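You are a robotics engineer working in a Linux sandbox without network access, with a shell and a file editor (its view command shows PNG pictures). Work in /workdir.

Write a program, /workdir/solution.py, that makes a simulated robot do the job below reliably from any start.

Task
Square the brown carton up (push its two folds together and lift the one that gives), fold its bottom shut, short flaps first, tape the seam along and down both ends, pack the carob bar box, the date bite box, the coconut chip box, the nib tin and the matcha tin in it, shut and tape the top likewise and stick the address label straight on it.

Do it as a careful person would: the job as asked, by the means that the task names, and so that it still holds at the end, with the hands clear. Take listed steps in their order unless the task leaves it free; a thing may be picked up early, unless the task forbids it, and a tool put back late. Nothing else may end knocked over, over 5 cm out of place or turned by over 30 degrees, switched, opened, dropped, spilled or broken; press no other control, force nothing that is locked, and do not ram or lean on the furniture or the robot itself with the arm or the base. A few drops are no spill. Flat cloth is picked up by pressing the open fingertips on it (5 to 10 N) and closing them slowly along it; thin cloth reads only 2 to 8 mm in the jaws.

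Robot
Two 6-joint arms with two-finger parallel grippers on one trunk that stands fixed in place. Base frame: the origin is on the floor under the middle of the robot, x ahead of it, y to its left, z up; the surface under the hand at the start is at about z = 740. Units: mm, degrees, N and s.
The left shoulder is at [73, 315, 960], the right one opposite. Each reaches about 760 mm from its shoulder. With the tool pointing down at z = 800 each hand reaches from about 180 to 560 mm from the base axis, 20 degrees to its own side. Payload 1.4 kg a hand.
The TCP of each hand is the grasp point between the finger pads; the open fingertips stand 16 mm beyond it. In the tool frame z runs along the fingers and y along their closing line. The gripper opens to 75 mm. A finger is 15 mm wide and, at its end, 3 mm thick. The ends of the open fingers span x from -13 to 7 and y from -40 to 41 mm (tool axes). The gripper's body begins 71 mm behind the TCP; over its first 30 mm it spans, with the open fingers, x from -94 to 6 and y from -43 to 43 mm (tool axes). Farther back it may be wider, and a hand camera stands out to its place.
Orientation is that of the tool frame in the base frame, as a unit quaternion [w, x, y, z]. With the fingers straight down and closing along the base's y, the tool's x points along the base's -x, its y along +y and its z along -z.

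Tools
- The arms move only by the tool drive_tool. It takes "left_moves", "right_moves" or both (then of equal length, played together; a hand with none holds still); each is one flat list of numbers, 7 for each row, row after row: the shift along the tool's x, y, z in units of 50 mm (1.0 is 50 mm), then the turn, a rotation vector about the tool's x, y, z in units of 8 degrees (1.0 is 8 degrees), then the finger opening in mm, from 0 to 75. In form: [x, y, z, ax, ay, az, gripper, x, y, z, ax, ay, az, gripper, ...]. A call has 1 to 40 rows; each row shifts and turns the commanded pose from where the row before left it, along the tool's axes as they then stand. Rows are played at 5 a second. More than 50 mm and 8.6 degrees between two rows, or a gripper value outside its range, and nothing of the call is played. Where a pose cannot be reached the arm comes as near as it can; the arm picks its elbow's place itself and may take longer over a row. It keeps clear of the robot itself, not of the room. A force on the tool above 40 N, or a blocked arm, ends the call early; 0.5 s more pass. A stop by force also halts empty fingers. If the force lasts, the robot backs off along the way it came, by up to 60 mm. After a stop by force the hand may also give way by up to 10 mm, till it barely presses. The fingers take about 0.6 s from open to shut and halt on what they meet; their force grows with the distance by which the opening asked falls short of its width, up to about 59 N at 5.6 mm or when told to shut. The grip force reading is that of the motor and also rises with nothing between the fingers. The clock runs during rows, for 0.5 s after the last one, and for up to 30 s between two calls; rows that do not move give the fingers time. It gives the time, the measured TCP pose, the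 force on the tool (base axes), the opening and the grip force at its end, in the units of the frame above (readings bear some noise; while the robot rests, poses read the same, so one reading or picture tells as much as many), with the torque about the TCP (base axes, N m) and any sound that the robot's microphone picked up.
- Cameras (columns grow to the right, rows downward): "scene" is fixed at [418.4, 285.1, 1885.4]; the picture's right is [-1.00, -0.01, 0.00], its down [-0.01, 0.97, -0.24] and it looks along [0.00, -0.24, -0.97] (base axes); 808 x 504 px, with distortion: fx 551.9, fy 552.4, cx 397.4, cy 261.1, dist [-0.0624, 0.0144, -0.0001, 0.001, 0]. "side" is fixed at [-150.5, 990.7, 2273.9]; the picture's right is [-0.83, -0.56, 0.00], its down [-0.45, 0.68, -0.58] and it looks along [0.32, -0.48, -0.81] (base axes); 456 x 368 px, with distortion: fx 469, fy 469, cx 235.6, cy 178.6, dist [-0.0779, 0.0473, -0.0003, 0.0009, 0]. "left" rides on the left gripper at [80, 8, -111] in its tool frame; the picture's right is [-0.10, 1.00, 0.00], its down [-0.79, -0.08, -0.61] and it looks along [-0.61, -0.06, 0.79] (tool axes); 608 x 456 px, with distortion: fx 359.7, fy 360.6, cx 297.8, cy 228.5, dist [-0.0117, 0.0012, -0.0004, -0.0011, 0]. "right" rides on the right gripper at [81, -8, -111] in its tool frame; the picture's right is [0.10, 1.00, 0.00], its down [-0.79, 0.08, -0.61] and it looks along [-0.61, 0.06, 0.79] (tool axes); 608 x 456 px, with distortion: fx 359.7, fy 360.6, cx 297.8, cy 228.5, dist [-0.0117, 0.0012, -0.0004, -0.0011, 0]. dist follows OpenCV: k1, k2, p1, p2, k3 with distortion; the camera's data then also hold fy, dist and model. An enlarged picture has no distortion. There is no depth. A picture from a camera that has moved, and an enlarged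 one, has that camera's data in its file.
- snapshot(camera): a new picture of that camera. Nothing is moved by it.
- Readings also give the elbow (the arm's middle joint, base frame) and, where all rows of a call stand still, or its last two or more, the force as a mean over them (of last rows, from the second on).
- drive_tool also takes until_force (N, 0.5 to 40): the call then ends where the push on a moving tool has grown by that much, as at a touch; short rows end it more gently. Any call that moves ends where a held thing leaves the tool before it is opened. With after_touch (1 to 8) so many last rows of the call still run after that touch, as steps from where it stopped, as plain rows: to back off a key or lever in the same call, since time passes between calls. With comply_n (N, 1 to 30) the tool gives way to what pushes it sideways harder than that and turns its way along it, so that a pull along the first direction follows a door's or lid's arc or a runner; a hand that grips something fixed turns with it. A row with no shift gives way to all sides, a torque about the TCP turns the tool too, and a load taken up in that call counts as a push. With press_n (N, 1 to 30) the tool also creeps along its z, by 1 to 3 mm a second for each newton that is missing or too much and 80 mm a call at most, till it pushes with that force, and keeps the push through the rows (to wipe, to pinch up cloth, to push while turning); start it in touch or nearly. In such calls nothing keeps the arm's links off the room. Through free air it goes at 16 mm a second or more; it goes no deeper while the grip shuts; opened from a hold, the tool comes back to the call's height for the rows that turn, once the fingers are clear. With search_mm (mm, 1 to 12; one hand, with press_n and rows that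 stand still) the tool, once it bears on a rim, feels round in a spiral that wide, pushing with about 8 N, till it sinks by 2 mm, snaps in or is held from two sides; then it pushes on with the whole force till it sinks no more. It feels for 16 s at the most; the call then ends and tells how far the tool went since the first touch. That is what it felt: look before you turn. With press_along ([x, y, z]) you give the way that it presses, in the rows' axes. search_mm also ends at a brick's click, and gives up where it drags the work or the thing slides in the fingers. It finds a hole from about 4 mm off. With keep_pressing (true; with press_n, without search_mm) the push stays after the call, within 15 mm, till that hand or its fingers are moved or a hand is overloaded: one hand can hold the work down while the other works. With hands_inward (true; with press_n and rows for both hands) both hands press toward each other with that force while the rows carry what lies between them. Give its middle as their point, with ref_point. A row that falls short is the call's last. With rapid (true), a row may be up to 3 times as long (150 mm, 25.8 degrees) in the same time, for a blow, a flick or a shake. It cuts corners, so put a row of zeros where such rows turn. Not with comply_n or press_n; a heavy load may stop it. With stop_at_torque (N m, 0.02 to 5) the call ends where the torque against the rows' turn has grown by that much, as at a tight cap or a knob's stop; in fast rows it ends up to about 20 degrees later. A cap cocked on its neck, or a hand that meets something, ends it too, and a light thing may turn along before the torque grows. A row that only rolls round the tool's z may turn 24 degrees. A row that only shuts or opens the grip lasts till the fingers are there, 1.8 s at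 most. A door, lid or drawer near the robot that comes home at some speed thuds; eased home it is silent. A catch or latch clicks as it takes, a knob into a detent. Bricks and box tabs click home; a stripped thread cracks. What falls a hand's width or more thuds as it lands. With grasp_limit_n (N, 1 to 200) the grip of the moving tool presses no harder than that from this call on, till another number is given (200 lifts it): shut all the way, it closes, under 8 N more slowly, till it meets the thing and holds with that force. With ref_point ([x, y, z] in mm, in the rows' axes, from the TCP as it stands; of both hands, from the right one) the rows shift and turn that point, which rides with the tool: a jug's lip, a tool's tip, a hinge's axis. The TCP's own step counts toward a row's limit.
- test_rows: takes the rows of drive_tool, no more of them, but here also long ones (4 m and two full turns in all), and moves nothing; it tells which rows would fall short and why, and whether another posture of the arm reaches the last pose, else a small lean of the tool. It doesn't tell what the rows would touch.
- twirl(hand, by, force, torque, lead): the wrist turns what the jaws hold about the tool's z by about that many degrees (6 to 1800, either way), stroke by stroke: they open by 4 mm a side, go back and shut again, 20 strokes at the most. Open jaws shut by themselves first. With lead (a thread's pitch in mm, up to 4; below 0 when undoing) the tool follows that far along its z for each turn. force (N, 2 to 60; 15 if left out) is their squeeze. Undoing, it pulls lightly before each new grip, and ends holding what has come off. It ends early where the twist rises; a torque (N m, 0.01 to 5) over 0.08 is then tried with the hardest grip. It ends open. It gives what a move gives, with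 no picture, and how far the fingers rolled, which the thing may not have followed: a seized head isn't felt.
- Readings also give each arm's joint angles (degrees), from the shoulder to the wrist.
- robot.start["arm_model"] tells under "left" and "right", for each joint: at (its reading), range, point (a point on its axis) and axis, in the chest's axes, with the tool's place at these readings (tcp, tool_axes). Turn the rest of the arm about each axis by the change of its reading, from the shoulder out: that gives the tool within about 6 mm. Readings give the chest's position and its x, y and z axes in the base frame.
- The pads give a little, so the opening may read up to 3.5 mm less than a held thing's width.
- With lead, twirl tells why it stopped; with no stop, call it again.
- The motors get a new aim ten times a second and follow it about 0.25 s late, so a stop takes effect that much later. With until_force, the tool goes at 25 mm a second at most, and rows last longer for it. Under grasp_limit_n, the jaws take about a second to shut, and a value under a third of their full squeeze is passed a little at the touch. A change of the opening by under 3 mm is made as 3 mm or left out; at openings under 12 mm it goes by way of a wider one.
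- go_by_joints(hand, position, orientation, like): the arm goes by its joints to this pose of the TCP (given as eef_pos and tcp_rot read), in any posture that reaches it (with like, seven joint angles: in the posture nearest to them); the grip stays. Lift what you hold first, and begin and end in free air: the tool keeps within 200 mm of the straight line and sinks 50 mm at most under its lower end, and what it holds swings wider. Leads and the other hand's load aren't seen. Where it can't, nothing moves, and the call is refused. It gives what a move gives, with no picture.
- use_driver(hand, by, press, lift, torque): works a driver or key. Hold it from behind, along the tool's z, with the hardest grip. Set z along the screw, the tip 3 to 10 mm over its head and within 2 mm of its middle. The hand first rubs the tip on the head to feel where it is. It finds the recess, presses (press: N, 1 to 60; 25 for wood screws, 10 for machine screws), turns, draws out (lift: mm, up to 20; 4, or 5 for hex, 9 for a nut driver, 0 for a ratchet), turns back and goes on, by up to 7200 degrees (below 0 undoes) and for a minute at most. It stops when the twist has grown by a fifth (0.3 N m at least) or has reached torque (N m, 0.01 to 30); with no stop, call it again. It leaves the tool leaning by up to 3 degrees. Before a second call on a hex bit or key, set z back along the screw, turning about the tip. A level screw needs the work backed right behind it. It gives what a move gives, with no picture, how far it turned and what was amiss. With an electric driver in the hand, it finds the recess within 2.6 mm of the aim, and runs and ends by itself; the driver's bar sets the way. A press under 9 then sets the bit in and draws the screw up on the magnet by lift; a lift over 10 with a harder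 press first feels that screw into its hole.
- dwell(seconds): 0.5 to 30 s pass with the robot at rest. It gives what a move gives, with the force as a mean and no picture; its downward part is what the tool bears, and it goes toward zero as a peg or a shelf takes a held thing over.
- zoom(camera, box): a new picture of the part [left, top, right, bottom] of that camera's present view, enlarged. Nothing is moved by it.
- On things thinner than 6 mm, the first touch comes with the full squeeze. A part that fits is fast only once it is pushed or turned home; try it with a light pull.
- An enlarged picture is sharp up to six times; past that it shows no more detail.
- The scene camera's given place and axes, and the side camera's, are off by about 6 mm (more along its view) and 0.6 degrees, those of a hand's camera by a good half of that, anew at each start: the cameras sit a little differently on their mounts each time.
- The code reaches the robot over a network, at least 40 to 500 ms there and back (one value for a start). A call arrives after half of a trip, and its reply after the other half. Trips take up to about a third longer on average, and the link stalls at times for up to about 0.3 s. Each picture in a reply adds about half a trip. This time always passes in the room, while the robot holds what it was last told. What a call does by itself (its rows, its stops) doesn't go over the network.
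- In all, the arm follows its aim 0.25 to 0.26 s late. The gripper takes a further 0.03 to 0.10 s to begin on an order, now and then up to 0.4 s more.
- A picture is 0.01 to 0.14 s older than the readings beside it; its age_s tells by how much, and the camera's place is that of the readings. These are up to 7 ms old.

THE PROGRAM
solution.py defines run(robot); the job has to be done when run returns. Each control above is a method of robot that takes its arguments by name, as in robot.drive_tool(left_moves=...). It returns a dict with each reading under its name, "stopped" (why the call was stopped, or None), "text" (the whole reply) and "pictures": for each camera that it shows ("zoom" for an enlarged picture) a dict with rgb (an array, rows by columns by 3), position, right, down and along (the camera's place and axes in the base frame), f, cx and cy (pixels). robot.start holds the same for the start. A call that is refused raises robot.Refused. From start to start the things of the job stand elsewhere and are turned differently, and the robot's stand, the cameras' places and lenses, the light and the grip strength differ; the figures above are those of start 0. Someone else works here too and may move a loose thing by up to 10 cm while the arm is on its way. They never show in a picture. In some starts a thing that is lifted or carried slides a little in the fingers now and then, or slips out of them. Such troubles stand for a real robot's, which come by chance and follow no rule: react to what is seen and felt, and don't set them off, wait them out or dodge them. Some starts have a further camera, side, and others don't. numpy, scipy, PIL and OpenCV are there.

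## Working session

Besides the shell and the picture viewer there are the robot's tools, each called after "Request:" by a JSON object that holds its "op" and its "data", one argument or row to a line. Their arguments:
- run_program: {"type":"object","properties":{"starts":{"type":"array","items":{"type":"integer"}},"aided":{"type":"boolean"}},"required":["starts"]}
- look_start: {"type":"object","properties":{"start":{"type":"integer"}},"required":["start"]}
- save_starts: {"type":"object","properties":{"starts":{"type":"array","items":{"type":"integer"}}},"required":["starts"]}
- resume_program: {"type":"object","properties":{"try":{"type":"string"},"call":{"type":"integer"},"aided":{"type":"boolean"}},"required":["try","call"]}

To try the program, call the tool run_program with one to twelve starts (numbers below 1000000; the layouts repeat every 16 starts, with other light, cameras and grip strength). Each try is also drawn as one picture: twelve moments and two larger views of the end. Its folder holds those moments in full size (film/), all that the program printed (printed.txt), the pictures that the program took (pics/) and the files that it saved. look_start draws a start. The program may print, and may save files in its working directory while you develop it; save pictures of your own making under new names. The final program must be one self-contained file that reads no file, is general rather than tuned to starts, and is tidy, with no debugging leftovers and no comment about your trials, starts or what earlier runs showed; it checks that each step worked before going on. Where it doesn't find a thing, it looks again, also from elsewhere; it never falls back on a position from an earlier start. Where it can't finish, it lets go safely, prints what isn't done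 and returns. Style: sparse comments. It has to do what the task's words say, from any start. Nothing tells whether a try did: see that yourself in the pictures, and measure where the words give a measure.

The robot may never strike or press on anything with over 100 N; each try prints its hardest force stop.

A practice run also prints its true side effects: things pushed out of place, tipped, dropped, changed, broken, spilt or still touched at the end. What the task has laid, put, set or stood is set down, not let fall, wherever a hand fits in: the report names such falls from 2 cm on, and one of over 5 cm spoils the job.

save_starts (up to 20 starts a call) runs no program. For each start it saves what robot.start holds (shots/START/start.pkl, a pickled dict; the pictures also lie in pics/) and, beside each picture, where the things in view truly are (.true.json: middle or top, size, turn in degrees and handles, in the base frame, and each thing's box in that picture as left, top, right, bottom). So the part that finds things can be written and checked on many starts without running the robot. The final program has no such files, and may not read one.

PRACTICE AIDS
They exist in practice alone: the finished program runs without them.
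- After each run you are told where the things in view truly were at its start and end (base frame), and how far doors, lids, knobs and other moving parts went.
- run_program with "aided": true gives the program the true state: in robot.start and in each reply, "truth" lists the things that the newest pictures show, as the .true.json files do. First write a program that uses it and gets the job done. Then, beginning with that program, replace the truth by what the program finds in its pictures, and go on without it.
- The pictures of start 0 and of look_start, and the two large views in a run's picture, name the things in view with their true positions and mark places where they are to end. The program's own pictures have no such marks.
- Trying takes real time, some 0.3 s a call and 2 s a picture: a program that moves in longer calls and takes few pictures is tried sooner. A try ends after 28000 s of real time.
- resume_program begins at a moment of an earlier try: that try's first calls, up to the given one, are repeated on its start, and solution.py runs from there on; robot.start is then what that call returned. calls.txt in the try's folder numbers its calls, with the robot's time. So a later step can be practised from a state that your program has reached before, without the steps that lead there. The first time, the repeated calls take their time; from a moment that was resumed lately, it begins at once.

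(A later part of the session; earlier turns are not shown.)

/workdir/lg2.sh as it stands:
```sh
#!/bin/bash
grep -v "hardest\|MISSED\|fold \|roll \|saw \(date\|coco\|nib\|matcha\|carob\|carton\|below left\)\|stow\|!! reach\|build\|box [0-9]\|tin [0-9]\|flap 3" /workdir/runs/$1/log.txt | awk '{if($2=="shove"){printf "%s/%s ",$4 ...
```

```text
truly, at the start (base frame, mm): brown carton middle [274.0, -226.0, 742.0], turned -114.0 degrees; carob bar box middle [350.0, 38.0, 764.0], turned -134.0 degrees; brown carton inside top [233.0, -208.0, 818.0], turned -114.0 degrees; date bite box middle [408.0, -18.0, 766.0], turned -134.0 degrees; coconut chip box middle [461.0, -70.0, 766.0], turned -134.0 degrees; nib tin middle [544.0, -88.0, 767.0], turned -134.0 degrees; matcha tin middle [482.0, -153.0, 767.0], turned -134.0 degrees; address label middle [230.0, -723.0, 815.0], turned -146.0 degrees; brown carton back top flap middle [294.0, -399.0, 751.0], turned to 0.0 degrees (shut 90.0, open 0.0); brown carton back wall middle [213.0, -363.0, 751.0], turned to 178.0 degrees (shut 90.0, open 0.0); brown carton front top flap middle [355.0, -262.0, 742.0], turned to 0.0 degrees (shut 90.0, open 0.0); carton leaflet middle [476.0, -540.0, 873.0], turned -141.0 degrees; brown carton left top flap middle [366.0, -228.0, 748.0], turned to 0.0 degrees (shut 90.0, open 0.0); brown carton left wall middle [288.0, -194.0, 748.0], turned to 2.0 degrees (shut 90.0, open 0.0); brown carton back bottom flap middle [132.0, -327.0, 751.0], turned to 0.0 degrees (shut 90.0, open 0.0); brown carton front bottom flap middle [193.0, -190.0, 742.0], turned to 0.0 degrees (shut 90.0, open 0.0)
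truly, at the end (base frame, mm): brown carton middle [293.0, -322.0, 792.0], turned 150.0 degrees; carob bar box middle [373.0, -238.0, 763.0], turned -29.0 degrees; brown carton inside top [331.0, -255.0, 748.0], turned 150.0 degrees; date bite box middle [338.0, -300.0, 764.0], turned -29.0 degrees; coconut chip box middle [333.0, -300.0, 800.0], turned -29.0 degrees; nib tin middle [400.0, -252.0, 799.0], turned -112.0 degrees; matcha tin middle [341.0, -223.0, 796.0], turned -103.0 degrees; address label middle [313.0, -272.0, 845.0], turned -119.0 degrees; brown carton front top flap middle [312.0, -289.0, 843.0], turned to 90.2 degrees (shut 90.0, open 0.0); brown carton right top flap middle [267.0, -219.0, 839.0], turned to 89.9 degrees (shut 90.0, open 0.0); brown carton left top flap middle [395.0, -291.0, 839.0], turned to 89.9 degrees (shut 90.0, open 0.0); brown carton back top flap middle [350.0, -221.0, 843.0], turned to 90.2 degrees (shut 90.0, open 0.0); brown carton right wall middle [234.0, -200.0, 792.0], turned to 89.7 degrees (shut 90.0, open 0.0); red tape gun middle [-29.0, -583.0, 777.0], turned -18.0 degrees; brown carton front bottom flap middle [312.0, -289.0, 742.0], turned to 90.0 degrees (shut 90.0, open 0.0); brown carton right bottom flap middle [267.0, -219.0, 745.0], turned to 89.7 degrees (shut 90.0, open 0.0)
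truly, parts that move: brown carton back top flap turns from 90 (shut) to 0 (open) degrees: 0 at the start, -0.6 to 90.3 on the way, 90.2 at the end; brown carton back wall turns from 90 (shut) to 0 (open) degrees: 178 at the start, 45 to 178 on the way, 90.3 at the end; brown carton front top flap turns from 90 (shut) to 0 (open) degrees: 0 at the start, -3.9 to 90.3 on the way, 90.2 at the end; brown carton left top flap turns from 90 (shut) to 0 (open) degrees: 0 at the start, -3.2 to 97.7 on the way, 89.9 at the end; brown carton left wall turns from 90 (shut) to 0 (open) degrees: 2 at the start, 2 to 135 on the way, 89.7 at the end; brown carton back bottom flap turns from 90 (shut) to 0 (open) degrees: 0 at the start, -31.2 to 90.3 on the way, 90 at the end; brown carton front bottom flap turns from 90 (shut) to 0 (open) degrees: 0 at the start, -3.5 to 90.3 on the way, 90 at the end; brown carton left bottom flap turns from 90 (shut) to 0 (open) degrees: 0 at the start, 0 to 102.3 on the way, 89.7 at the end

start 115: the program ran to its end; ended at 1682 s after 671 calls; force stops 0; side effects: none; picture: runs/173_start115/film.png
truly, at the start (base frame, mm): brown carton middle [519.0, 74.0, 742.0], turned -88.0 degrees; carob bar box middle [370.0, 363.0, 764.0], turned -97.0 degrees; brown carton inside top [474.0, 72.0, 818.0], turned -88.0 degrees; date bite box middle [449.0, 353.0, 766.0], turned -97.0 degrees; coconut chip box middle [523.0, 344.0, 766.0], turned -97.0 degrees; nib tin middle [601.0, 379.0, 767.0], turned -97.0 degrees; matcha tin middle [589.0, 290.0, 767.0], turned -97.0 degrees; address label middle [762.0, -243.0, 815.0], turned -104.0 degrees; brown carton back bottom flap middle [435.0, -79.0, 751.0], turned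 to 0.0 degrees (shut 90.0, open 0.0); brown carton right bottom flap middle [441.0, -114.0, 744.0], turned to -0.0 degrees (shut 90.0, open 0.0); brown carton front bottom flap middle [430.0, 71.0, 742.0], turned to 0.0 degrees (shut 90.0, open 0.0); brown carton left bottom flap middle [433.0, 106.0, 748.0], turned to 0.0 degrees (shut 90.0, open 0.0); brown carton back wall middle [524.0, -76.0, 751.0], turned to 178.0 degrees (shut 90.0, open 0.0); brown carton left wall middle [518.0, 109.0, 748.0], turned to 2.0 degrees (shut 90.0, open 0.0); brown carton back top flap middle [613.0, -73.0, 751.0], turned to 0.0 degrees (shut 90.0, open 0.0); snack board middle [479.0, 349.0, 744.0], turned -97.0 degrees
truly, at the end (base frame, mm): brown carton middle [405.0, -98.0, 792.0], turned 150.0 degrees; carob bar box middle [484.0, -20.0, 763.0], turned 150.0 degrees; brown carton inside top [444.0, -32.0, 748.0], turned 150.0 degrees; date bite box middle [451.0, -80.0, 765.0], turned 150.0 degrees; coconut chip box middle [444.0, -82.0, 800.0], turned 150.0 degrees; nib tin middle [506.0, -30.0, 799.0], turned -132.0 degrees; matcha tin middle [454.0, 3.0, 796.0], turned -126.0 degrees; address label middle [432.0, -60.0, 845.0], turned -120.0 degrees; snack board middle [479.0, 349.0, 744.0], turned -97.0 degrees; brown carton right top flap middle [379.0, 7.0, 839.0], turned to 89.9 degrees (shut 90.0, open 0.0); brown carton right wall middle [346.0, 26.0, 792.0], turned to 88.5 degrees (shut 90.0, open 0.0); brown carton back top flap middle [461.0, 3.0, 843.0], turned to 90.2 degrees (shut 90.0, open 0.0); brown carton back wall middle [480.0, 36.0, 792.0], turned to 91.5 degrees (shut 90.0, open 0.0); brown carton right bottom flap middle [379.0, 7.0, 745.0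], turned to 89.7 degrees (shut 90.0, open 0.0)
truly, parts that move: brown carton back bottom flap turns from 90 (shut) to 0 (open) degrees: 0 at the start, -31.2 to 90.3 on the way, 90 at the end; brown carton right bottom flap turns from 90 (shut) to 0 (open) degrees: -0 at the start, -0 to 94.1 on the way, 89.7 at the end; brown carton front bottom flap turns from 90 (shut) to 0 (open) degrees: 0 at the start, -1.7 to 90.3 on the way, 90 at the end; brown carton left bottom flap turns from 90 (shut) to 0 (open) degrees: 0 at the start, 0 to 97.5 on the way, 89.7 at the end; brown carton back wall turns from 90 (shut) to 0 (open) degrees: 178 at the start, 45 to 178 on the way, 91.5 at the end; brown carton left wall turns from 90 (shut) to 0 (open) degrees: 2 at the start, 2 to 135 on the way, 88.5 at the end; brown carton back top flap turns from 90 (shut) to 0 (open) degrees: 0 at the start, -2.3 to 90.3 on the way, 90.2 at the end; brown carton left top flap turns from 90 (shut) to 0 (open) degrees: 0 at the start, -5.4 to 98.6 on the way, 89.9 at the end

start 116: the program ran to its end; ended at 1462 s after 644 calls; force stops 0; side effects: none; picture: runs/173_start116/film.png
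truly, at the start (base frame, mm): brown carton middle [421.0, -58.0, 742.0], turned -78.0 degrees; carob bar box middle [328.0, 232.0, 764.0], turned -95.0 degrees; brown carton inside top [377.0, -67.0, 818.0], turned -78.0 degrees; date bite box middle [408.0, 225.0, 766.0], turned -95.0 degrees; coconut chip box middle [482.0, 218.0, 766.0], turned -95.0 degrees; nib tin middle [558.0, 256.0, 767.0], turned -95.0 degrees; matcha tin middle [550.0, 167.0, 767.0], turned -95.0 degrees; address label middle [706.0, -408.0, 815.0], turned -86.0 degrees; brown carton front bottom flap middle [334.0, -76.0, 742.0], turned to 0.0 degrees (shut 90.0, open 0.0); brown carton back bottom flap middle [364.0, -222.0, 751.0], turned to 0.0 degrees (shut 90.0, open 0.0); brown carton left bottom flap middle [330.0, -40.0, 748.0], turned to 0.0 degrees (shut 90.0, open 0.0); brown carton back wall middle [451.0, -205.0, 751.0], turned to 178.0 degrees (shut 90.0, open 0.0); brown carton left wall middle [414.0, -23.0, 748.0], turned to 2.0 degrees (shut 90.0, open 0.0); brown carton left top flap middle [497.0, -6.0, 748.0], turned to 0.0 degrees (shut 90.0, open 0.0); brown carton front top flap middle [508.0, -40.0, 742.0], turned to 0.0 degrees (shut 90.0, open 0.0); brown carton back top flap middle [538.0, -187.0, 751.0], turned to 0.0 degrees (shut 90.0, open 0.0)
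truly, at the end (base frame, mm): brown carton middle [409.0, -76.0, 792.0], turned 151.0 degrees; carob bar box middle [484.0, 10.0, 763.0], turned -28.0 degrees; brown carton inside top [446.0, -8.0, 748.0], turned 151.0 degrees; date bite box middle [452.0, -54.0, 765.0], turned -26.0 degrees; coconut chip box middle [440.0, -55.0, 800.0], turned -29.0 degrees; nib tin middle [507.0, -4.0, 799.0], turned -115.0 degrees; matcha tin middle [445.0, 29.0, 795.0], turned -106.0 degrees; address label middle [429.0, -30.0, 845.0], turned -119.0 degrees; red tape gun middle [474.0, -506.0, 777.0], turned -2.0 degrees; tape gun board middle [468.0, -499.0, 744.0], turned -101.0 degrees; brown carton front top flap middle [427.0, -42.0, 843.0], turned to 90.2 degrees (shut 90.0, open 0.0)
truly, parts that move: brown carton front bottom flap turns from 90 (shut) to 0 (open) degrees: 0 at the start, -14.4 to 90.3 on the way, 90 at the end; brown carton back bottom flap turns from 90 (shut) to 0 (open) degrees: 0 at the start, -31 to 90.3 on the way, 90 at the end; brown carton left bottom flap turns from 90 (shut) to 0 (open) degrees: 0 at the start, 0 to 96 on the way, 89.7 at the end; brown carton back wall turns from 90 (shut) to 0 (open) degrees: 178 at the start, 45 to 178 on the way, 92.6 at the end; brown carton left wall turns from 90 (shut) to 0 (open) degrees: 2 at the start, 2 to 135 on the way, 87.4 at the end; brown carton left top flap turns from 90 (shut) to 0 (open) degrees: 0 at the start, -4 to 101.9 on the way, 89.9 at the end; brown carton front top flap turns from 90 (shut) to 0 (open) degrees: 0 at the start, -11.6 to 90.3 on the way, 90.2 at the end; brown carton back top flap turns from 90 (shut) to 0 (open) degrees: 0 at the start, -1.6 to 90.3 on the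 way, 90.2 at the end

start 121: the program ran to its end; ended at 1740 s after 656 calls; force stops 0; side effects: none; picture: runs/173_start121/film.png
truly, at the start (base frame, mm): brown carton middle [396.0, -24.0, 742.0], turned -99.0 degrees; carob bar box middle [319.0, 270.0, 764.0], turned -92.0 degrees; brown carton inside top [352.0, -18.0, 818.0], turned -99.0 degrees; date bite box middle [399.0, 267.0, 766.0], turned -92.0 degrees; coconut chip box middle [474.0, 265.0, 766.0], turned -92.0 degrees; nib tin middle [547.0, 308.0, 767.0], turned -92.0 degrees; matcha tin middle [544.0, 218.0, 767.0], turned -92.0 degrees; address label middle [749.0, -386.0, 815.0], turned -64.0 degrees; brown carton front bottom flap middle [308.0, -11.0, 742.0], turned to 0.0 degrees (shut 90.0, open 0.0); brown carton back bottom flap middle [285.0, -159.0, 751.0], turned to 0.0 degrees (shut 90.0, open 0.0); brown carton left bottom flap middle [317.0, 23.0, 748.0], turned to 0.0 degrees (shut 90.0, open 0.0); brown carton back wall middle [373.0, -172.0, 751.0], turned to 178.0 degrees (shut 90.0, open 0.0); brown carton left wall middle [401.0, 10.0, 748.0], turned to 2.0 degrees (shut 90.0, open 0.0); brown carton front top flap middle [484.0, -38.0, 742.0], turned to 0.0 degrees (shut 90.0, open 0.0); brown carton back top flap middle [461.0, -186.0, 751.0], turned to 0.0 degrees (shut 90.0, open 0.0); brown carton left top flap middle [485.0, -3.0, 748.0], turned to 0.0 degrees (shut 90.0, open 0.0)
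truly, at the end (base frame, mm): brown carton middle [398.0, -105.0, 792.0], turned 150.0 degrees; carob bar box middle [476.0, -24.0, 763.0], turned -29.0 degrees; brown carton inside top [436.0, -38.0, 748.0], turned 150.0 degrees; date bite box middle [440.0, -86.0, 764.0], turned -29.0 degrees; coconut chip box middle [438.0, -84.0, 800.0], turned -29.0 degrees; nib tin middle [500.0, -32.0, 799.0], turned -123.0 degrees; matcha tin middle [446.0, -7.0, 796.0], turned -111.0 degrees; address label middle [424.0, -68.0, 845.0], turned -122.0 degrees; red tape gun middle [456.0, -448.0, 777.0], turned 22.0 degrees; tape gun board middle [451.0, -444.0, 744.0], turned -77.0 degrees; snack board middle [429.0, 266.0, 744.0], turned -92.0 degrees; brown carton front top flap middle [417.0, -72.0, 843.0], turned to 90.2 degrees (shut 90.0, open 0.0)
truly, parts that move: brown carton front bottom flap turns from 90 (shut) to 0 (open) degrees: 0 at the start, -13.4 to 90.3 on the way, 90 at the end; brown carton back bottom flap turns from 90 (shut) to 0 (open) degrees: 0 at the start, -31.5 to 90.3 on the way, 90 at the end; brown carton left bottom flap turns from 90 (shut) to 0 (open) degrees: 0 at the start, 0 to 98.5 on the way, 89.7 at the end; brown carton back wall turns from 90 (shut) to 0 (open) degrees: 178 at the start, 45 to 178 on the way, 90.6 at the end; brown carton left wall turns from 90 (shut) to 0 (open) degrees: 2 at the start, 2 to 135 on the way, 89.4 at the end; brown carton front top flap turns from 90 (shut) to 0 (open) degrees: 0 at the start, -10.3 to 90.3 on the way, 90.2 at the end; brown carton back top flap turns from 90 (shut) to 0 (open) degrees: 0 at the start, -1.3 to 90.3 on the way, 90.2 at the end; brown carton left top flap turns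 from 90 (shut) to 0 (open) degrees: 0 at the start, -4.6 to 95.3 on the way, 89.9 at the end

start 127: the program ran to its end; ended at 1890 s after 793 calls; force stops 0; side effects: none; picture: runs/173_start127/film.png
truly, at the start (base frame, mm): brown carton middle [383.0, 9.0, 742.0], turned 7.0 degrees; carob bar box middle [325.0, 270.0, 764.0], turned -94.0 degrees; brown carton inside top [388.0, -35.0, 818.0], turned 7.0 degrees; date bite box middle [405.0, 264.0, 766.0], turned -94.0 degrees; coconut chip box middle [479.0, 259.0, 766.0], turned -94.0 degrees; nib tin middle [555.0, 298.0, 767.0], turned -94.0 degrees; matcha tin middle [548.0, 208.0, 767.0], turned -94.0 degrees; address label middle [726.0, -378.0, 815.0], turned -107.0 degrees; brown carton left bottom flap middle [358.0, -80.0, 748.0], turned to 0.0 degrees (shut 90.0, open 0.0); brown carton left wall middle [348.0, 5.0, 748.0], turned to 2.0 degrees (shut 90.0, open 0.0); brown carton front bottom flap middle [394.0, -79.0, 742.0], turned to 0.0 degrees (shut 90.0, open 0.0); brown carton left top flap middle [338.0, 89.0, 748.0], turned to 0.0 degrees (shut 90.0, open 0.0); brown carton front top flap middle [373.0, 97.0, 742.0], turned to 0.0 degrees (shut 90.0, open 0.0); brown carton back bottom flap middle [543.0, -61.0, 751.0], turned to 0.0 degrees (shut 90.0, open 0.0); brown carton back wall middle [532.0, 27.0, 751.0], turned to 178.0 degrees (shut 90.0, open 0.0); red tape gun middle [452.0, -329.0, 777.0], turned 7.0 degrees
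truly, at the end (base frame, mm): brown carton middle [414.0, -112.0, 792.0], turned 150.0 degrees; carob bar box middle [491.0, -29.0, 763.0], turned -29.0 degrees; brown carton inside top [452.0, -45.0, 748.0], turned 150.0 degrees; date bite box middle [457.0, -90.0, 764.0], turned -29.0 degrees; coconut chip box middle [455.0, -90.0, 800.0], turned -30.0 degrees; nib tin middle [515.0, -44.0, 799.0], turned -126.0 degrees; matcha tin middle [463.0, -14.0, 796.0], turned -113.0 degrees; address label middle [440.0, -78.0, 845.0], turned -119.0 degrees; red tape gun middle [457.0, -330.0, 777.0], turned 5.0 degrees; snack board middle [435.0, 262.0, 744.0], turned -94.0 degrees; tape gun board middle [473.0, -301.0, 744.0], turned -104.0 degrees; brown carton front top flap middle [433.0, -79.0, 843.0], turned to 90.2 degrees (shut 90.0, open 0.0)
truly, parts that move: brown carton left bottom flap turns from 90 (shut) to 0 (open) degrees: 0 at the start, 0 to 105.6 on the way, 89.7 at the end; brown carton left wall turns from 90 (shut) to 0 (open) degrees: 2 at the start, 2 to 135 on the way, 89.1 at the end; brown carton front bottom flap turns from 90 (shut) to 0 (open) degrees: 0 at the start, -10.8 to 90.3 on the way, 90 at the end; brown carton left top flap turns from 90 (shut) to 0 (open) degrees: 0 at the start, -9.6 to 101.9 on the way, 89.9 at the end; brown carton front top flap turns from 90 (shut) to 0 (open) degrees: 0 at the start, -4.1 to 90.3 on the way, 90.2 at the end; brown carton back bottom flap turns from 90 (shut) to 0 (open) degrees: 0 at the start, -32 to 90.3 on the way, 90 at the end; brown carton back wall turns from 90 (shut) to 0 (open) degrees: 178 at the start, 45 to 178 on the way, 90.9 at the end; brown carton back top flap turns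 from 90 (shut) to 0 (open) degrees: 0 at the start, -0.7 to 90.3 on the way, 90.2 at the end

start 117: the program ran to its end; ended at 1398 s after 668 calls; force stops 0; side effects: none; picture: runs/173_start117/film.png
truly, at the start (base frame, mm): brown carton middle [338.0, 24.0, 742.0], turned -76.0 degrees; carob bar box middle [219.0, 287.0, 764.0], turned -87.0 degrees; brown carton inside top [295.0, 13.0, 818.0], turned -76.0 degrees; date bite box middle [298.0, 291.0, 766.0], turned -87.0 degrees; coconut chip box middle [373.0, 296.0, 766.0], turned -87.0 degrees; nib tin middle [443.0, 345.0, 767.0], turned -87.0 degrees; matcha tin middle [448.0, 255.0, 767.0], turned -87.0 degrees; address label middle [627.0, -322.0, 815.0], turned -104.0 degrees; brown carton front bottom flap middle [252.0, 2.0, 742.0], turned to 0.0 degrees (shut 90.0, open 0.0); brown carton left bottom flap middle [247.0, 37.0, 748.0], turned to 0.0 degrees (shut 90.0, open 0.0); brown carton left wall middle [330.0, 58.0, 748.0], turned to 2.0 degrees (shut 90.0, open 0.0); brown carton back bottom flap middle [290.0, -143.0, 751.0], turned to 0.0 degrees (shut 90.0, open 0.0); brown carton back wall middle [376.0, -121.0, 751.0], turned to 178.0 degrees (shut 90.0, open 0.0); brown carton left top flap middle [412.0, 79.0, 748.0], turned to 0.0 degrees (shut 90.0, open 0.0); brown carton front top flap middle [424.0, 46.0, 742.0], turned to 0.0 degrees (shut 90.0, open 0.0); snack board middle [328.0, 293.0, 744.0], turned -87.0 degrees
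truly, at the end (base frame, mm): brown carton middle [389.0, -69.0, 792.0], turned 149.0 degrees; carob bar box middle [469.0, 18.0, 762.0], turned -31.0 degrees; brown carton inside top [428.0, -3.0, 748.0], turned 149.0 degrees; date bite box middle [430.0, -46.0, 764.0], turned -31.0 degrees; coconut chip box middle [424.0, -47.0, 800.0], turned -31.0 degrees; nib tin middle [489.0, -2.0, 799.0], turned -120.0 degrees; matcha tin middle [441.0, 29.0, 796.0], turned -107.0 degrees; address label middle [413.0, -31.0, 845.0], turned -120.0 degrees; snack board middle [328.0, 293.0, 744.0], turned -87.0 degrees; red tape gun middle [365.0, -358.0, 777.0], turned 5.0 degrees; tape gun board middle [366.0, -351.0, 744.0], turned -94.0 degrees
truly, parts that move: brown carton front bottom flap turns from 90 (shut) to 0 (open) degrees: 0 at the start, -1.2 to 90.3 on the way, 90 at the end; brown carton left bottom flap turns from 90 (shut) to 0 (open) degrees: 0 at the start, 0 to 102.1 on the way, 89.7 at the end; brown carton left wall turns from 90 (shut) to 0 (open) degrees: 2 at the start, 2 to 135 on the way, 89.4 at the end; brown carton back bottom flap turns from 90 (shut) to 0 (open) degrees: 0 at the start, -31.6 to 90.3 on the way, 90 at the end; brown carton back wall turns from 90 (shut) to 0 (open) degrees: 178 at the start, 45 to 178 on the way, 90.6 at the end; brown carton left top flap turns from 90 (shut) to 0 (open) degrees: 0 at the start, -1.1 to 97 on the way, 89.9 at the end; brown carton front top flap turns from 90 (shut) to 0 (open) degrees: 0 at the start, -12.7 to 90.3 on the way, 90.2 at the end; brown carton back top flap turns from 90 (shut) to 0 (open) degrees: 0 at the start, -0.7 to 90.3 on the way, 90.2 at the end
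```

```bash
cd /workdir; for s in 72 115 116 117 121 127 126 142; do echo "--- $s"; grep "FAILED\|STOP\|leant\|hand [0-9]* [0-9-]*,[0-9-]* " runs/173_start$s/log.txt | cut -c1-150; done; echo; echo "--- 107";  ./lg2.sh 173_start107 | tail -32
```

```text
--- 72
#206 hand 4 0,18 99 507,-418,48
#355 FAILED carry it is not where it was
#598 hand 4 0,6 64 496,-410,28
--- 115
#149 STOP stopped in row 5 (left hand): the held thing left the tool; the commanded pose is now the measured one
#150 FAILED crease_far stopped in row 5 (left hand): the held thing left the tool; the commanded pose is now the 
#231 hand 4 0,18 83 527,-296,60
#613 hand 4 0,-16 75 515,-306,12
--- 116
#81 FAILED raise_fold the fold did not rise
#204 hand 4 0,18 67 460,-504,34
#586 hand 4 0,-16 69 465,-523,-2
--- 117
#212 hand 4 0,18 134 372,-388,38
#406 STOP stopped in row 8 (left hand): the held thing left the tool; the commanded pose is now the measured one
#407 FAILED carry stopped in row 8 (left hand): the held thing left the tool; the commanded pose is now the 
#610 hand 4 0,18 84 361,-371,6
--- 121
#208 hand 4 0,6 68 442,-421,43
#596 hand 4 0,-6 66 445,-442,23
--- 127
#146 FAILED raise_fold the fold did not rise
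#314 hand 4 0,18 159 465,-333,53
#463 FAILED carry it is not where it was
#530 FAILED carry the nib tin did not go in
#735 hand 4 0,-6 67 445,-310,5
--- 126
#511 STOP stopped in row 7 (left hand): the held thing left the tool; the commanded pose is now the measured one
#512 FAILED carry stopped in row 7 (left hand): the held thing left the tool; the commanded pose is now the 
--- 142
#302 FAILED raise_fold the fold did not rise
#972 FAILED shove the finger caught on the table's edge

--- 107
#273 saw address label side 202,-638,-43 0.64 err -3,1,-1
#277 saw address label hand 207,-642,-43 0.80 err 2,-3,-1
#280 saw address label side 202,-637,-43 0.65 err -3,2,-1
#284 saw address label hand 207,-641,-43 0.86 err 2,-2,-1
#284 places -168,-671,-45 325,-100,13 428,-90,53 290,349,1020 163,-423,1020
== survey done #284 t558
#284 slide 373,-101,-16
#291 slide lag 3,-3,-2 3,-1,-2
#297 saw flat carton scene 377,-98,-19 0.83 err 1,-2,-1
#297 slide 380,-78,-3
#304 slide lag 0,-3,-1 8,1,-1
#310 saw flat carton scene 383,-78,-7 0.83 err 1,-2,0
#316 folds 0,2 -5,113,1 -4,-254,5
#317 squeezed -7,110,1 10,-250,18 0,22,9 -2,-21,-1
#321 lag 18,51,-13
#330 saw flat carton scene 381,-78,-7 0.83 err 1,-1,-1
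#336 folds 0,2 -5,112,1 -4,-254,4
#337 squeezed -8,110,1 11,-248,18 1,25,12 -2,-24,-1
#341 lag 4,11,-3
#344 over -7,117,1 -13,-56,99
#351 saw opened carton scene 377,-89,-7 92 0.89 err 1,-3,-1 true l92 b0 - l1 -
== square done #351 t722
== stand done #363 t751
== fold_flaps done #443 t903
#450 saw tape gun hand -4,-507,-34 0.78 err 4,1,-1
#474 hand 0 23,-16 55 -6,-526,-6
#478 saw below right -2,-508,-33 0.64 err 2,-1,2
#480 handle 29
#480 FAILED grasp_gun the right hand missed the handle
#481 STOP stopped in row 2 (right hand): the force on the tool passed its limit at 40 N (the readings are from after the stop); the commanded pose is 
#483 STOP stopped in row 4 (right hand): the held thing left the tool; the commanded pose is now the measured one
#485 FAILED END stopped in row 4 (right hand): the held thing left the tool; the commanded pose is now the measured one ['tape', 'take_gun', 'turn_gun
```

```bash
cd /workdir && for s in 123 139; do echo "--- $s"; grep "FAILED\|STOP\|leant\|^==\|##\| hand [0-9]* [0-9-]*,[0-9-]* " runs/173_start$s/log.txt | grep -v hardest| cut -c1-170; done; echo; echo "--- 110";  ./lg2.sh 173_start110 | sed -n '/stick_label done/,$p' | cut -c1-200;  grep "stow\|FAILED" runs/173_start110/log.txt
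```

```text
--- 123
== survey done #336 t663
#374 FAILED raise_fold the fold did not rise
#389 STOP stopped in row 7 (left hand): the force on the tool passed its limit at 40 N (the readings are from after the stop); the commanded pose is now the measured one
#391 FAILED raise_fold stopped in row 7 (left hand): the force on the tool passed its limit at 40 N (the readings
== square done #433 t911
== stand done #445 t939
== fold_flaps done #526 t1124
#538 hand 4 0,-16 133 1,-527,-10
#544 STOP stopped in row 1 (right hand): the force on the tool passed its limit at 40 N (the readings are from after the stop); the commanded pose is now the measured one
#545 FAILED grasp_gun stopped in row 1 (right hand): the force on the tool passed its limit at 40 N (the reading
#560 hand 4 0,-16 134 1,-524,-14
== tape done #670 t1510
== turn_over done #692 t1558
== pack done #804 t1833
== fold_flaps done #882 t1992
== tape done #971 t2212
#982 hand 4 0,-6 119 4,-511,-34
== gun_back done #1011 t2315
== stick_label done #1050 t2412
#1088 FAILED shove the finger caught on the table's edge
== tray_back done #1138 t2581
--- 139
== survey done #298 t650
#332 STOP stopped in row 3 (left hand): the force on the tool passed its limit at 40 N (the readings are from after the stop); the commanded pose is now the measured one
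#333 FAILED raise_fold stopped in row 3 (left hand): the force on the tool passed its limit at 40 N (the readings
#374 STOP stopped in row 7 (left hand): the force on the tool passed its limit at 40 N (the readings are from after the stop); the commanded pose is now the measured one
#376 FAILED raise_fold stopped in row 7 (left hand): the force on the tool passed its limit at 40 N (the readings
#404 STOP stopped in row 7 (left hand): the force on the tool passed its limit at 40 N (the readings are from after the stop); the commanded pose is now the measured one
#406 FAILED raise_fold stopped in row 7 (left hand): the force on the tool passed its limit at 40 N (the readings
#434 STOP stopped in row 7 (left hand): the force on the tool passed its limit at 40 N (the readings are from after the stop); the commanded pose is now the measured one
#436 FAILED raise_fold stopped in row 7 (left hand): the force on the tool passed its limit at 40 N (the readings
== square done #478 t1126
== stand done #490 t1159
== fold_flaps done #570 t1335
#609 hand 0 23,-16 54 -4,-531,-5
#615 FAILED grasp_gun the right hand missed the handle
#617 STOP stopped in row 4 (right hand): the held thing left the tool; the commanded pose is now the measured one
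#632 hand 4 0,18 79 -4,-526,-13
#704 STOP stopped in row 4 (left hand): the held thing left the tool; the commanded pose is now the measured one
#705 FAILED run_tape stopped in row 4 (left hand): the held thing left the tool; the commanded pose is now the 
== tape done #832 t1997
== turn_over done #854 t2048
== pack done #966 t2325
== fold_flaps done #1044 t2493
#1061 hand 4 0,-6 123 -4,-531,-5
== tape done #1176 t2813
#1191 hand 4 0,-16 134 -2,-513,-33
== gun_back done #1220 t2947
== stick_label done #1261 t3058
#1325 ## left hand out of reach, approached as far as the arm can: row 8 (row 8: the arm would meet the robot's body; short by 4.0 mm and 0.0 degrees)
#1327 ## left hand out of reach, approached as far as the arm can: row 1 (row 1: the arm would meet the robot's body; short by 5.0 mm and 0.0 degrees)
== tray_back done #1369 t3281

--- 110
== stick_label done #844 t2025
#858 saw shut carton scene 318,-252,58 0 0.82
#858 plan 358,100,-5 414,-41,-44 375,23,9 left 307,200,740 0,-1,0 -8,-90,0
5/10 15/11 30/10 41/10 47/16 52/22 57/30 67/31 77/30 87/30  end 303,117,747 fl-11
#879 saw grey board scene 360,95,1 0.74 err -4,-2,1
#879 plan 360,95,1 414,-41,-44 370,38,6 left 329,190,740 0,-1,0 1,-60,0
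7/10 21/10 31/10 41/10 51/10 59/13  end 332,135,746 fl-13
#896 saw grey board scene 360,94,1 0.74 err -4,-3,0
#896 plan 360,94,1 414,-41,-44 361,49,1 left 359,189,740 0,-1,0 0,-45,0
4/10 13/12 20/17 28/19 37/21 43/24  end 358,150,742 fl-13
#913 saw grey board scene 361,56,1 0.93 err -3,-2,1
#913 plan 361,56,1 414,-41,-44 393,-29,-18 right 360,151,740 0,-1,0 63,-84,0
10/30 16/35 22/41 28/48 39/46 51/44 64/39 75/38 86/36 95/37 103/40  end 421,72,747 fl-4
#933 saw grey board scene 372,-14,-11 0.95 err -3,-1,0
#933 plan 372,-14,-11 414,-41,-44 376,-56,-25 right 420,74,740 0,-1,0 25,-54,0
10/30 18/34 25/37 33/41 40/45 47/49 56/50  end 450,29,747 fl0
#949 saw grey board scene 377,-46,-17 0.95 err -3,-1,0
#949 plan 377,-46,-17 414,-41,-44 378,-58,-25 right 491,19,740 0,-1,0 10,-28,0
11/29 20/30 28/33  end 509,-1,745 fl0
#961 saw grey board scene 379,-57,-20 0.95 err -3,-2,1
#961 plan 379,-57,-20 414,-41,-44 378,-63,-25 right 496,0,740 0,-1,0 4,-14,0
11/28  end 506,-5,744 fl0
#971 saw grey board scene 379,-61,-22 0.95 err -3,-1,0
#971 plan 379,-61,-22 414,-41,-44 379,-66,-26 right 498,-5,740 0,-1,0 4,-15,0
9/31 13/34  end 509,-12,744 fl0
#982 saw grey board scene 382,-66,-23 0.96 err -1,-2,0
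#982 plan 382,-66,-23 414,-41,-44 419,-71,-49 left 274,63,740 1,0,0 95,44,0
1/13 3/26 3/40 3/54 4/68 5/82  end 269,79,736 fl-11
#998 FAILED shove the finger caught on the table's edge
#1002 saw grey board scene 382,-66,-24 0.96
#1002 plan 382,-66,-24 414,-41,-44 418,-72,-50 left 275,63,740 1,0,0 96,43,0
4/10 5/23 7/35 23/27 33/27 44/24 55/23 76/10 95/10 117/10  end 381,106,744 fl-13
#1023 saw grey board scene 402,-71,-29 0.96 err -3,-1,0
#1023 plan 402,-71,-29 414,-41,-44 438,-79,-42 left 279,18,740 1,0,0 57,20,0
9/31 10/45 10/60 11/74 11/88 25/83 44/69 67/50  end 335,52,742 fl-1
#1040 saw grey board scene 431,-78,-34 0.96 err -3,-1,0
#1040 plan 431,-78,-34 414,-41,-44 375,-9,-30 right 535,-193,740 -1,1,0 -48,76,0
5/38 10/45 15/53 22/57 32/57 42/58 52/57 60/60 73/56 84/54 91/52  end 491,-117,743 fl0
#1060 saw grey board scene 378,-24,-33 0.95 err -3,-1,1
#1060 FAILED END a board would not move ['tray_back', 'move_board']
#265 FAILED raise_fold the fold did not rise
#532 stow 34,-28,24 50
#552 stow -33,-30,26 47
#572 stow -32,-29,63 44
#592 stow 33,-62,54 53
#614 stow 30,9,57 52
#998 FAILED shove the finger caught on the table's edge
#1060 FAILED END a board would not move ['tray_back', 'move_board']
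```

```bash
cd /workdir && awk '{n=substr($1,2)+0; if(n>=600&&n<=760)print}' runs/173_start139/log.txt | grep -v MISSED | cut -c1-130; echo; awk '{n=substr($1,2)+0; if(n>=530&&n<=590)print}' runs/173_start123/log.txt | grep -v MISSED| cut -c1-130; cat ends.py | head -30; python ends.py 173
```

```text
#609 hand 0 23,-16 54 -4,-531,-5
#613 saw below right -1,-512,-31 0.52 err 1,1,3
#615 handle 29
#615 FAILED grasp_gun the right hand missed the handle
#616 !! reach right -18 -57,-525,1014 -103,21,81,106,98,-71
#617 STOP stopped in row 4 (right hand): the held thing left the tool; the commanded pose is now the measured one
#628 saw tape gun hand -12,-561,-29 0.85 err 9,-8,0
#632 hand 4 0,18 79 -4,-526,-13
#636 saw below right -6,-563,-29 0.73 err 6,-2,0
#638 handle 22
#654 saw tape gun hand -7,-528,-13 0.83 err 9,-7,0
#661 saw tape gun hand -10,-524,-13 0.82 err 6,-3,0
#669 saw below right -15,-524,-13 0.78 err -5,0,0
#671 handle 22
#681 shut 0,56,-3
#685 roll -150,-10,10 0,0 -> -138,-15 22 
#686 roll -145,-45,10 0,0 -> -142,-48 22 
#687 roll -136,-67,10 0,0 -> -134,-68 22 
#688 roll -122,-67,10 3,0 -> -122,-68 22 
#689 roll -122,-67,10 8,0 -> -118,-67 22 
#690 roll -125,-50,10 8,0 -> -119,-51 22 
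#691 roll -122,-33,10 8,0 -> -118,-32 22 
#692 roll -121,-17,10 8,0 -> -118,-15 22 
#693 roll -122,-9,10 2,0 -> -122,-8 22 
#694 roll -120,-3,10 2,0 -> -122,-6 22 
#695 roll -114,3,10 2,0 -> -114,4 22 
#696 roll -112,9,10 2,0 -> -102,11 22 
#697 roll -100,13,10 1,0 -> -91,15 22 
#698 roll -83,7,10 2,-7 -> -81,9 22 
#699 roll -60,9,6 1,-7 -> -69,9 22 
#700 roll -26,9,0 1,-7 -> -27,9 22 
#704 STOP stopped in row 4 (left hand): the held thing left the tool; the commanded pose is now the measured one
#705 FAILED run_tape stopped in row 4 (left hand): the held thing left the tool; the commanded pose is now the 
#729 saw tape gun hand -5,-521,-14 0.81 err 7,-4,0
#730 saw carton scene 463,-95,36 1 55,55,78,95 0.86 err -5,3,1 true l92 - f53 l89 -
#734 flap 3
#741 saw carton scene 433,-86,54 1 54,54,74,98 0.86 err -4,2,0 true l92 b53 f53 l89 r89
#748 saw tape gun hand -5,-521,-14 0.80 err 7,-4,0
#756 saw below right -10,-520,-14 0.78 err -5,1,0
#758 handle 22

#533 saw tape gun hand 4,-511,-34 0.75 err 11,-9,0
#538 hand 4 0,-16 133 1,-527,-10
#542 saw below right 0,-501,-33 0.68 err -4,10,1
#544 STOP stopped in row 1 (right hand): the force on the tool passed its limit at 40 N (the readings are from after the stop); th
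#545 FAILED grasp_gun stopped in row 1 (right hand): the force on the tool passed its limit at 40 N (the reading
#546 !! reach right 1 -37,-502,1014 -93,-1,104,87,108,-60
#557 saw tape gun hand 2,-509,-33 0.70 err 8,-7,1
#560 hand 4 0,-16 134 1,-524,-14
#564 saw below right 1,-502,-33 0.68 err -1,7,0
#566 handle 23
#576 saw tape gun scene 5,-523,-14 0.71 err 0,2,-2
#577 saw tape gun scene 5,-523,-14 0.72 err 0,2,-2
#582 saw tape gun hand 14,-534,-13 0.80 err 9,-9,-1
#583 saw tape gun scene 5,-523,-14 0.71 err 0,2,-2
#584 saw tape gun scene 5,-523,-14 0.71 err 0,2,-2
#589 saw tape gun hand 14,-533,-13 0.78 err 9,-8,-1
import sys,glob
from PIL import Image,ImageDraw
run,name=sys.argv[1],(sys.argv[2:] or ['end.png'])[0]
fs=sorted(glob.glob(f'runs/{run}_*/{name}'));W=int((sys.argv[3:] or [520])[0]);cols=max(1,1560//W)
ims=[Image.open(f).convert('RGB') for f in fs];H=W*ims[0].height//ims[0].width
m=Image.new('RGB',(cols*W,H*((len(fs)+cols-1)//cols)))
for i,(f,im) in enumerate(zip(fs,ims)):
    im=im.resize((W,H));ImageDraw.Draw(im).text((3,3),f.split('/')[1],fill='yellow',stroke_width=1,stroke_fill='black');m.paste(im,(i%cols*W,i//cols*H))
m.save('pics/m.png')
```

```bash
cd /workdir && for r in runs/15[4-9]* runs/16[0-7]* runs/173*; do [ -f $r/log.txt ] && awk -v r=$(basename $r) '$2=="folds"{fl=$3} $2=="squeezed"{split($5,a,",");split($6,b,",");f=a[2]"/"a[3]"/"b[2]} /FAILED raise_fold/{s=s" ["fl" "f" "($0~/force on/?"STOP":($0~/slipped/?"slip":"no"))"]";f=""} $2=="over"{s=s" ["fl" "f" OK]"} END{if(s)print r,s}' $r/log.txt; done
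```

```text
154_start30  [2,1 20/8/-20 OK]
154_start36  [-1,3 20/9/-20 no] [-1,3 24/14/-23 OK]
154_start44  [1,2 20/8/-18 no] [1,1 23/10/-22 STOP] [1,2 24/12/-28 OK]
157_start27  [1,2 22/10/-20 no] [1,2  STOP] [1,3 26/15/-25 OK]
162_start48  [3,1 22/8/-21 OK]
162_start49  [-1,2 20/8/-22 no] [-1,3 25/9/-25 OK]
162_start50  [1,-1 21/10/-23 OK]
162_start51  [1,2 22/10/-25 OK]
162_start53  [1,1 20/12/-24 OK]
162_start54  [2,1 21/7/-21 OK]
162_start55  [2,2 22/9/-20 no] [2,2 24/10/-22 OK]
162_start56  [0,1 23/10/-24 OK]
162_start57  [1,1 20/12/-24 OK]
162_start58  [0,4  slip] [-1,0 25/12/-26 OK]
162_start61  [-1,1 21/8/-22 OK]
162_start63  [3,1 21/10/-21 no] [3,1 23/10/-24 OK]
167_start110  [-1,0 22/10/-20 no] [-1,0 25/11/-25 OK]
167_start66  [5,1 21/12/-24 OK]
167_start68  [-1,3 20/10/-18 no] [-1,3 24/11/-22 OK]
167_start75  [2,2 23/11/-22 OK]
167_start76  [3,0 21/8/-19 no] [3,0 23/9/-23 OK]
167_start78  [0,0 22/8/-20 no] [0,0 24/12/-22 OK]
167_start91  [8,3 21/8/-20 no] [1,3 24/11/-24 OK]
167_start94  [1,-1 21/10/-19 no] [1,-1 24/12/-21 OK]
173_start107  [0,2 22/9/-21 no] [0,2 25/12/-24 OK]
173_start110  [-1,-1 21/9/-20 no] [-1,-1 26/12/-24 OK]
173_start115  [0,-1 21/11/-20 OK]
173_start116  [-3,1 21/10/-19 no] [-2,1 24/14/-23 OK]
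173_start117  [-1,2 22/10/-22 OK]
173_start121  [1,1 21/12/-22 OK]
173_start123  [3,3 22/10/-20 no] [3,3  STOP] [3,3 26/15/-25 OK]
173_start126  [-1,-2 21/11/-21 OK]
173_start127  [3,3 21/9/-20 no] [3,3 24/9/-23 OK]
173_start139  [2,1 23/11/-21 STOP] [2,1  STOP] [2,1  STOP] [2,1  STOP] [2,1 22/11/-21 OK]
173_start142  [-2,0 22/10/-20 no] [-2,0 24/11/-22 OK]
173_start72  [0,0 22/10/-22 OK]
```

View /workdir/pics/m.png

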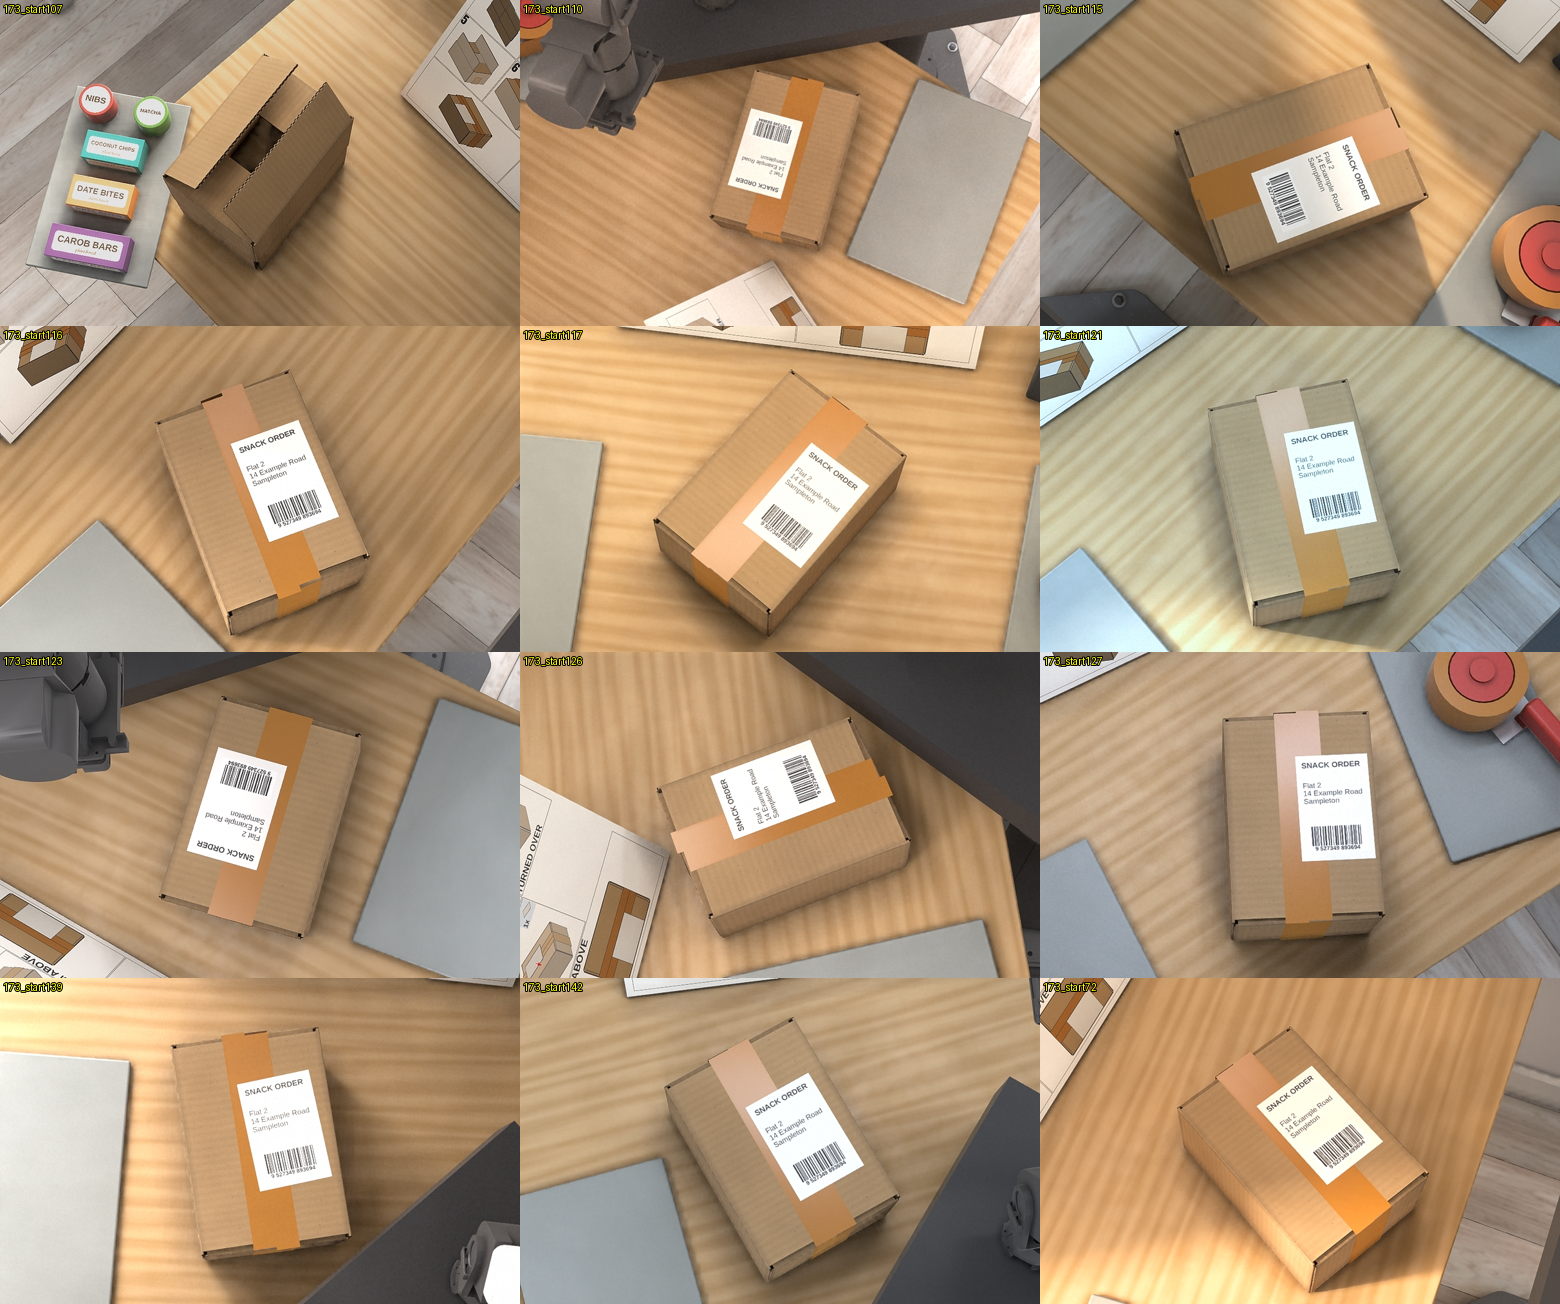

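```bash
cd /workdir && awk '{n=substr($1,2)+0; if(n>=300&&n<=480)print}' runs/173_start139/log.txt | grep -v "MISSED\|FAILED" | cut -c1-150; sed -n 330,333p runs/173_start139/calls.txt | cut -c1-200
```

```text
#305 slide lag 3,-3,-3 12,2,-1
#311 saw flat carton scene 368,-126,-31 0.79 err -2,1,1
#311 slide 373,-84,-3
#318 slide lag -1,-3,-1 6,0,-2
#324 saw flat carton scene 375,-86,-9 0.81 err -3,1,1
#330 folds 2,1 -6,114,2 -5,-255,5
#331 squeezed -7,111,2 8,-252,16 0,23,11 -4,-21,-3
#332 STOP stopped in row 3 (left hand): the force on the tool passed its limit at 40 N (the readings are from after the stop); the commanded pose is n
#341 saw flat carton scene 388,-26,-17 0.79 err -4,1,1
#341 slide 377,-43,-21
#348 slide lag 0,-6,-6 -2,0,0
#354 saw flat carton scene 381,-36,-19 0.80 err -3,1,1
#354 slide 377,-80,-3
#361 slide lag 0,0,-1 -1,4,-2
#367 saw flat carton scene 381,-77,-4 0.81 err -4,1,1
#373 folds 2,1 -4,113,2 -3,-256,4
#374 STOP stopped in row 7 (left hand): the force on the tool passed its limit at 40 N (the readings are from after the stop); the commanded pose is n
#384 saw flat carton scene 364,-86,-15 0.81 err -3,1,1
#384 slide 373,-84,-3
#391 slide lag -4,-1,-1 9,2,-2
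#397 saw flat carton scene 378,-84,-8 0.81 err -3,1,1
#403 folds 2,1 -3,113,2 -2,-257,1
#404 STOP stopped in row 7 (left hand): the force on the tool passed its limit at 40 N (the readings are from after the stop); the commanded pose is n
#414 saw flat carton scene 368,-61,-16 0.80 err -3,1,1
#414 slide 376,-83,-4
#421 slide lag 0,-2,-2 3,3,-2
#427 saw flat carton scene 379,-81,-6 0.81 err -3,1,1
#433 folds 2,1 -4,113,2 -6,-256,6
#434 STOP stopped in row 7 (left hand): the force on the tool passed its limit at 40 N (the readings are from after the stop); the commanded pose is n
#444 saw flat carton scene 364,-89,-17 0.81 err -3,1,1
#444 slide 373,-86,-5
#451 slide lag -3,-3,-1 12,2,-2
#457 saw flat carton scene 377,-87,-10 0.81 err -3,1,1
#463 folds 2,1 -6,112,2 -4,-257,4
#464 squeezed -7,109,3 7,-252,15 1,22,11 -4,-21,0
#468 lag 5,16,-4
#471 over -6,117,2 -13,-58,101
#478 saw opened carton scene 371,-95,-11 90 0.84 err -3,4,1 true l92 b0 - l1 -
330 756.1 s drive_tool
331 758.4 s drive_tool
332 759.8 s drive_tool
333 761.0 s go_by_joints
```

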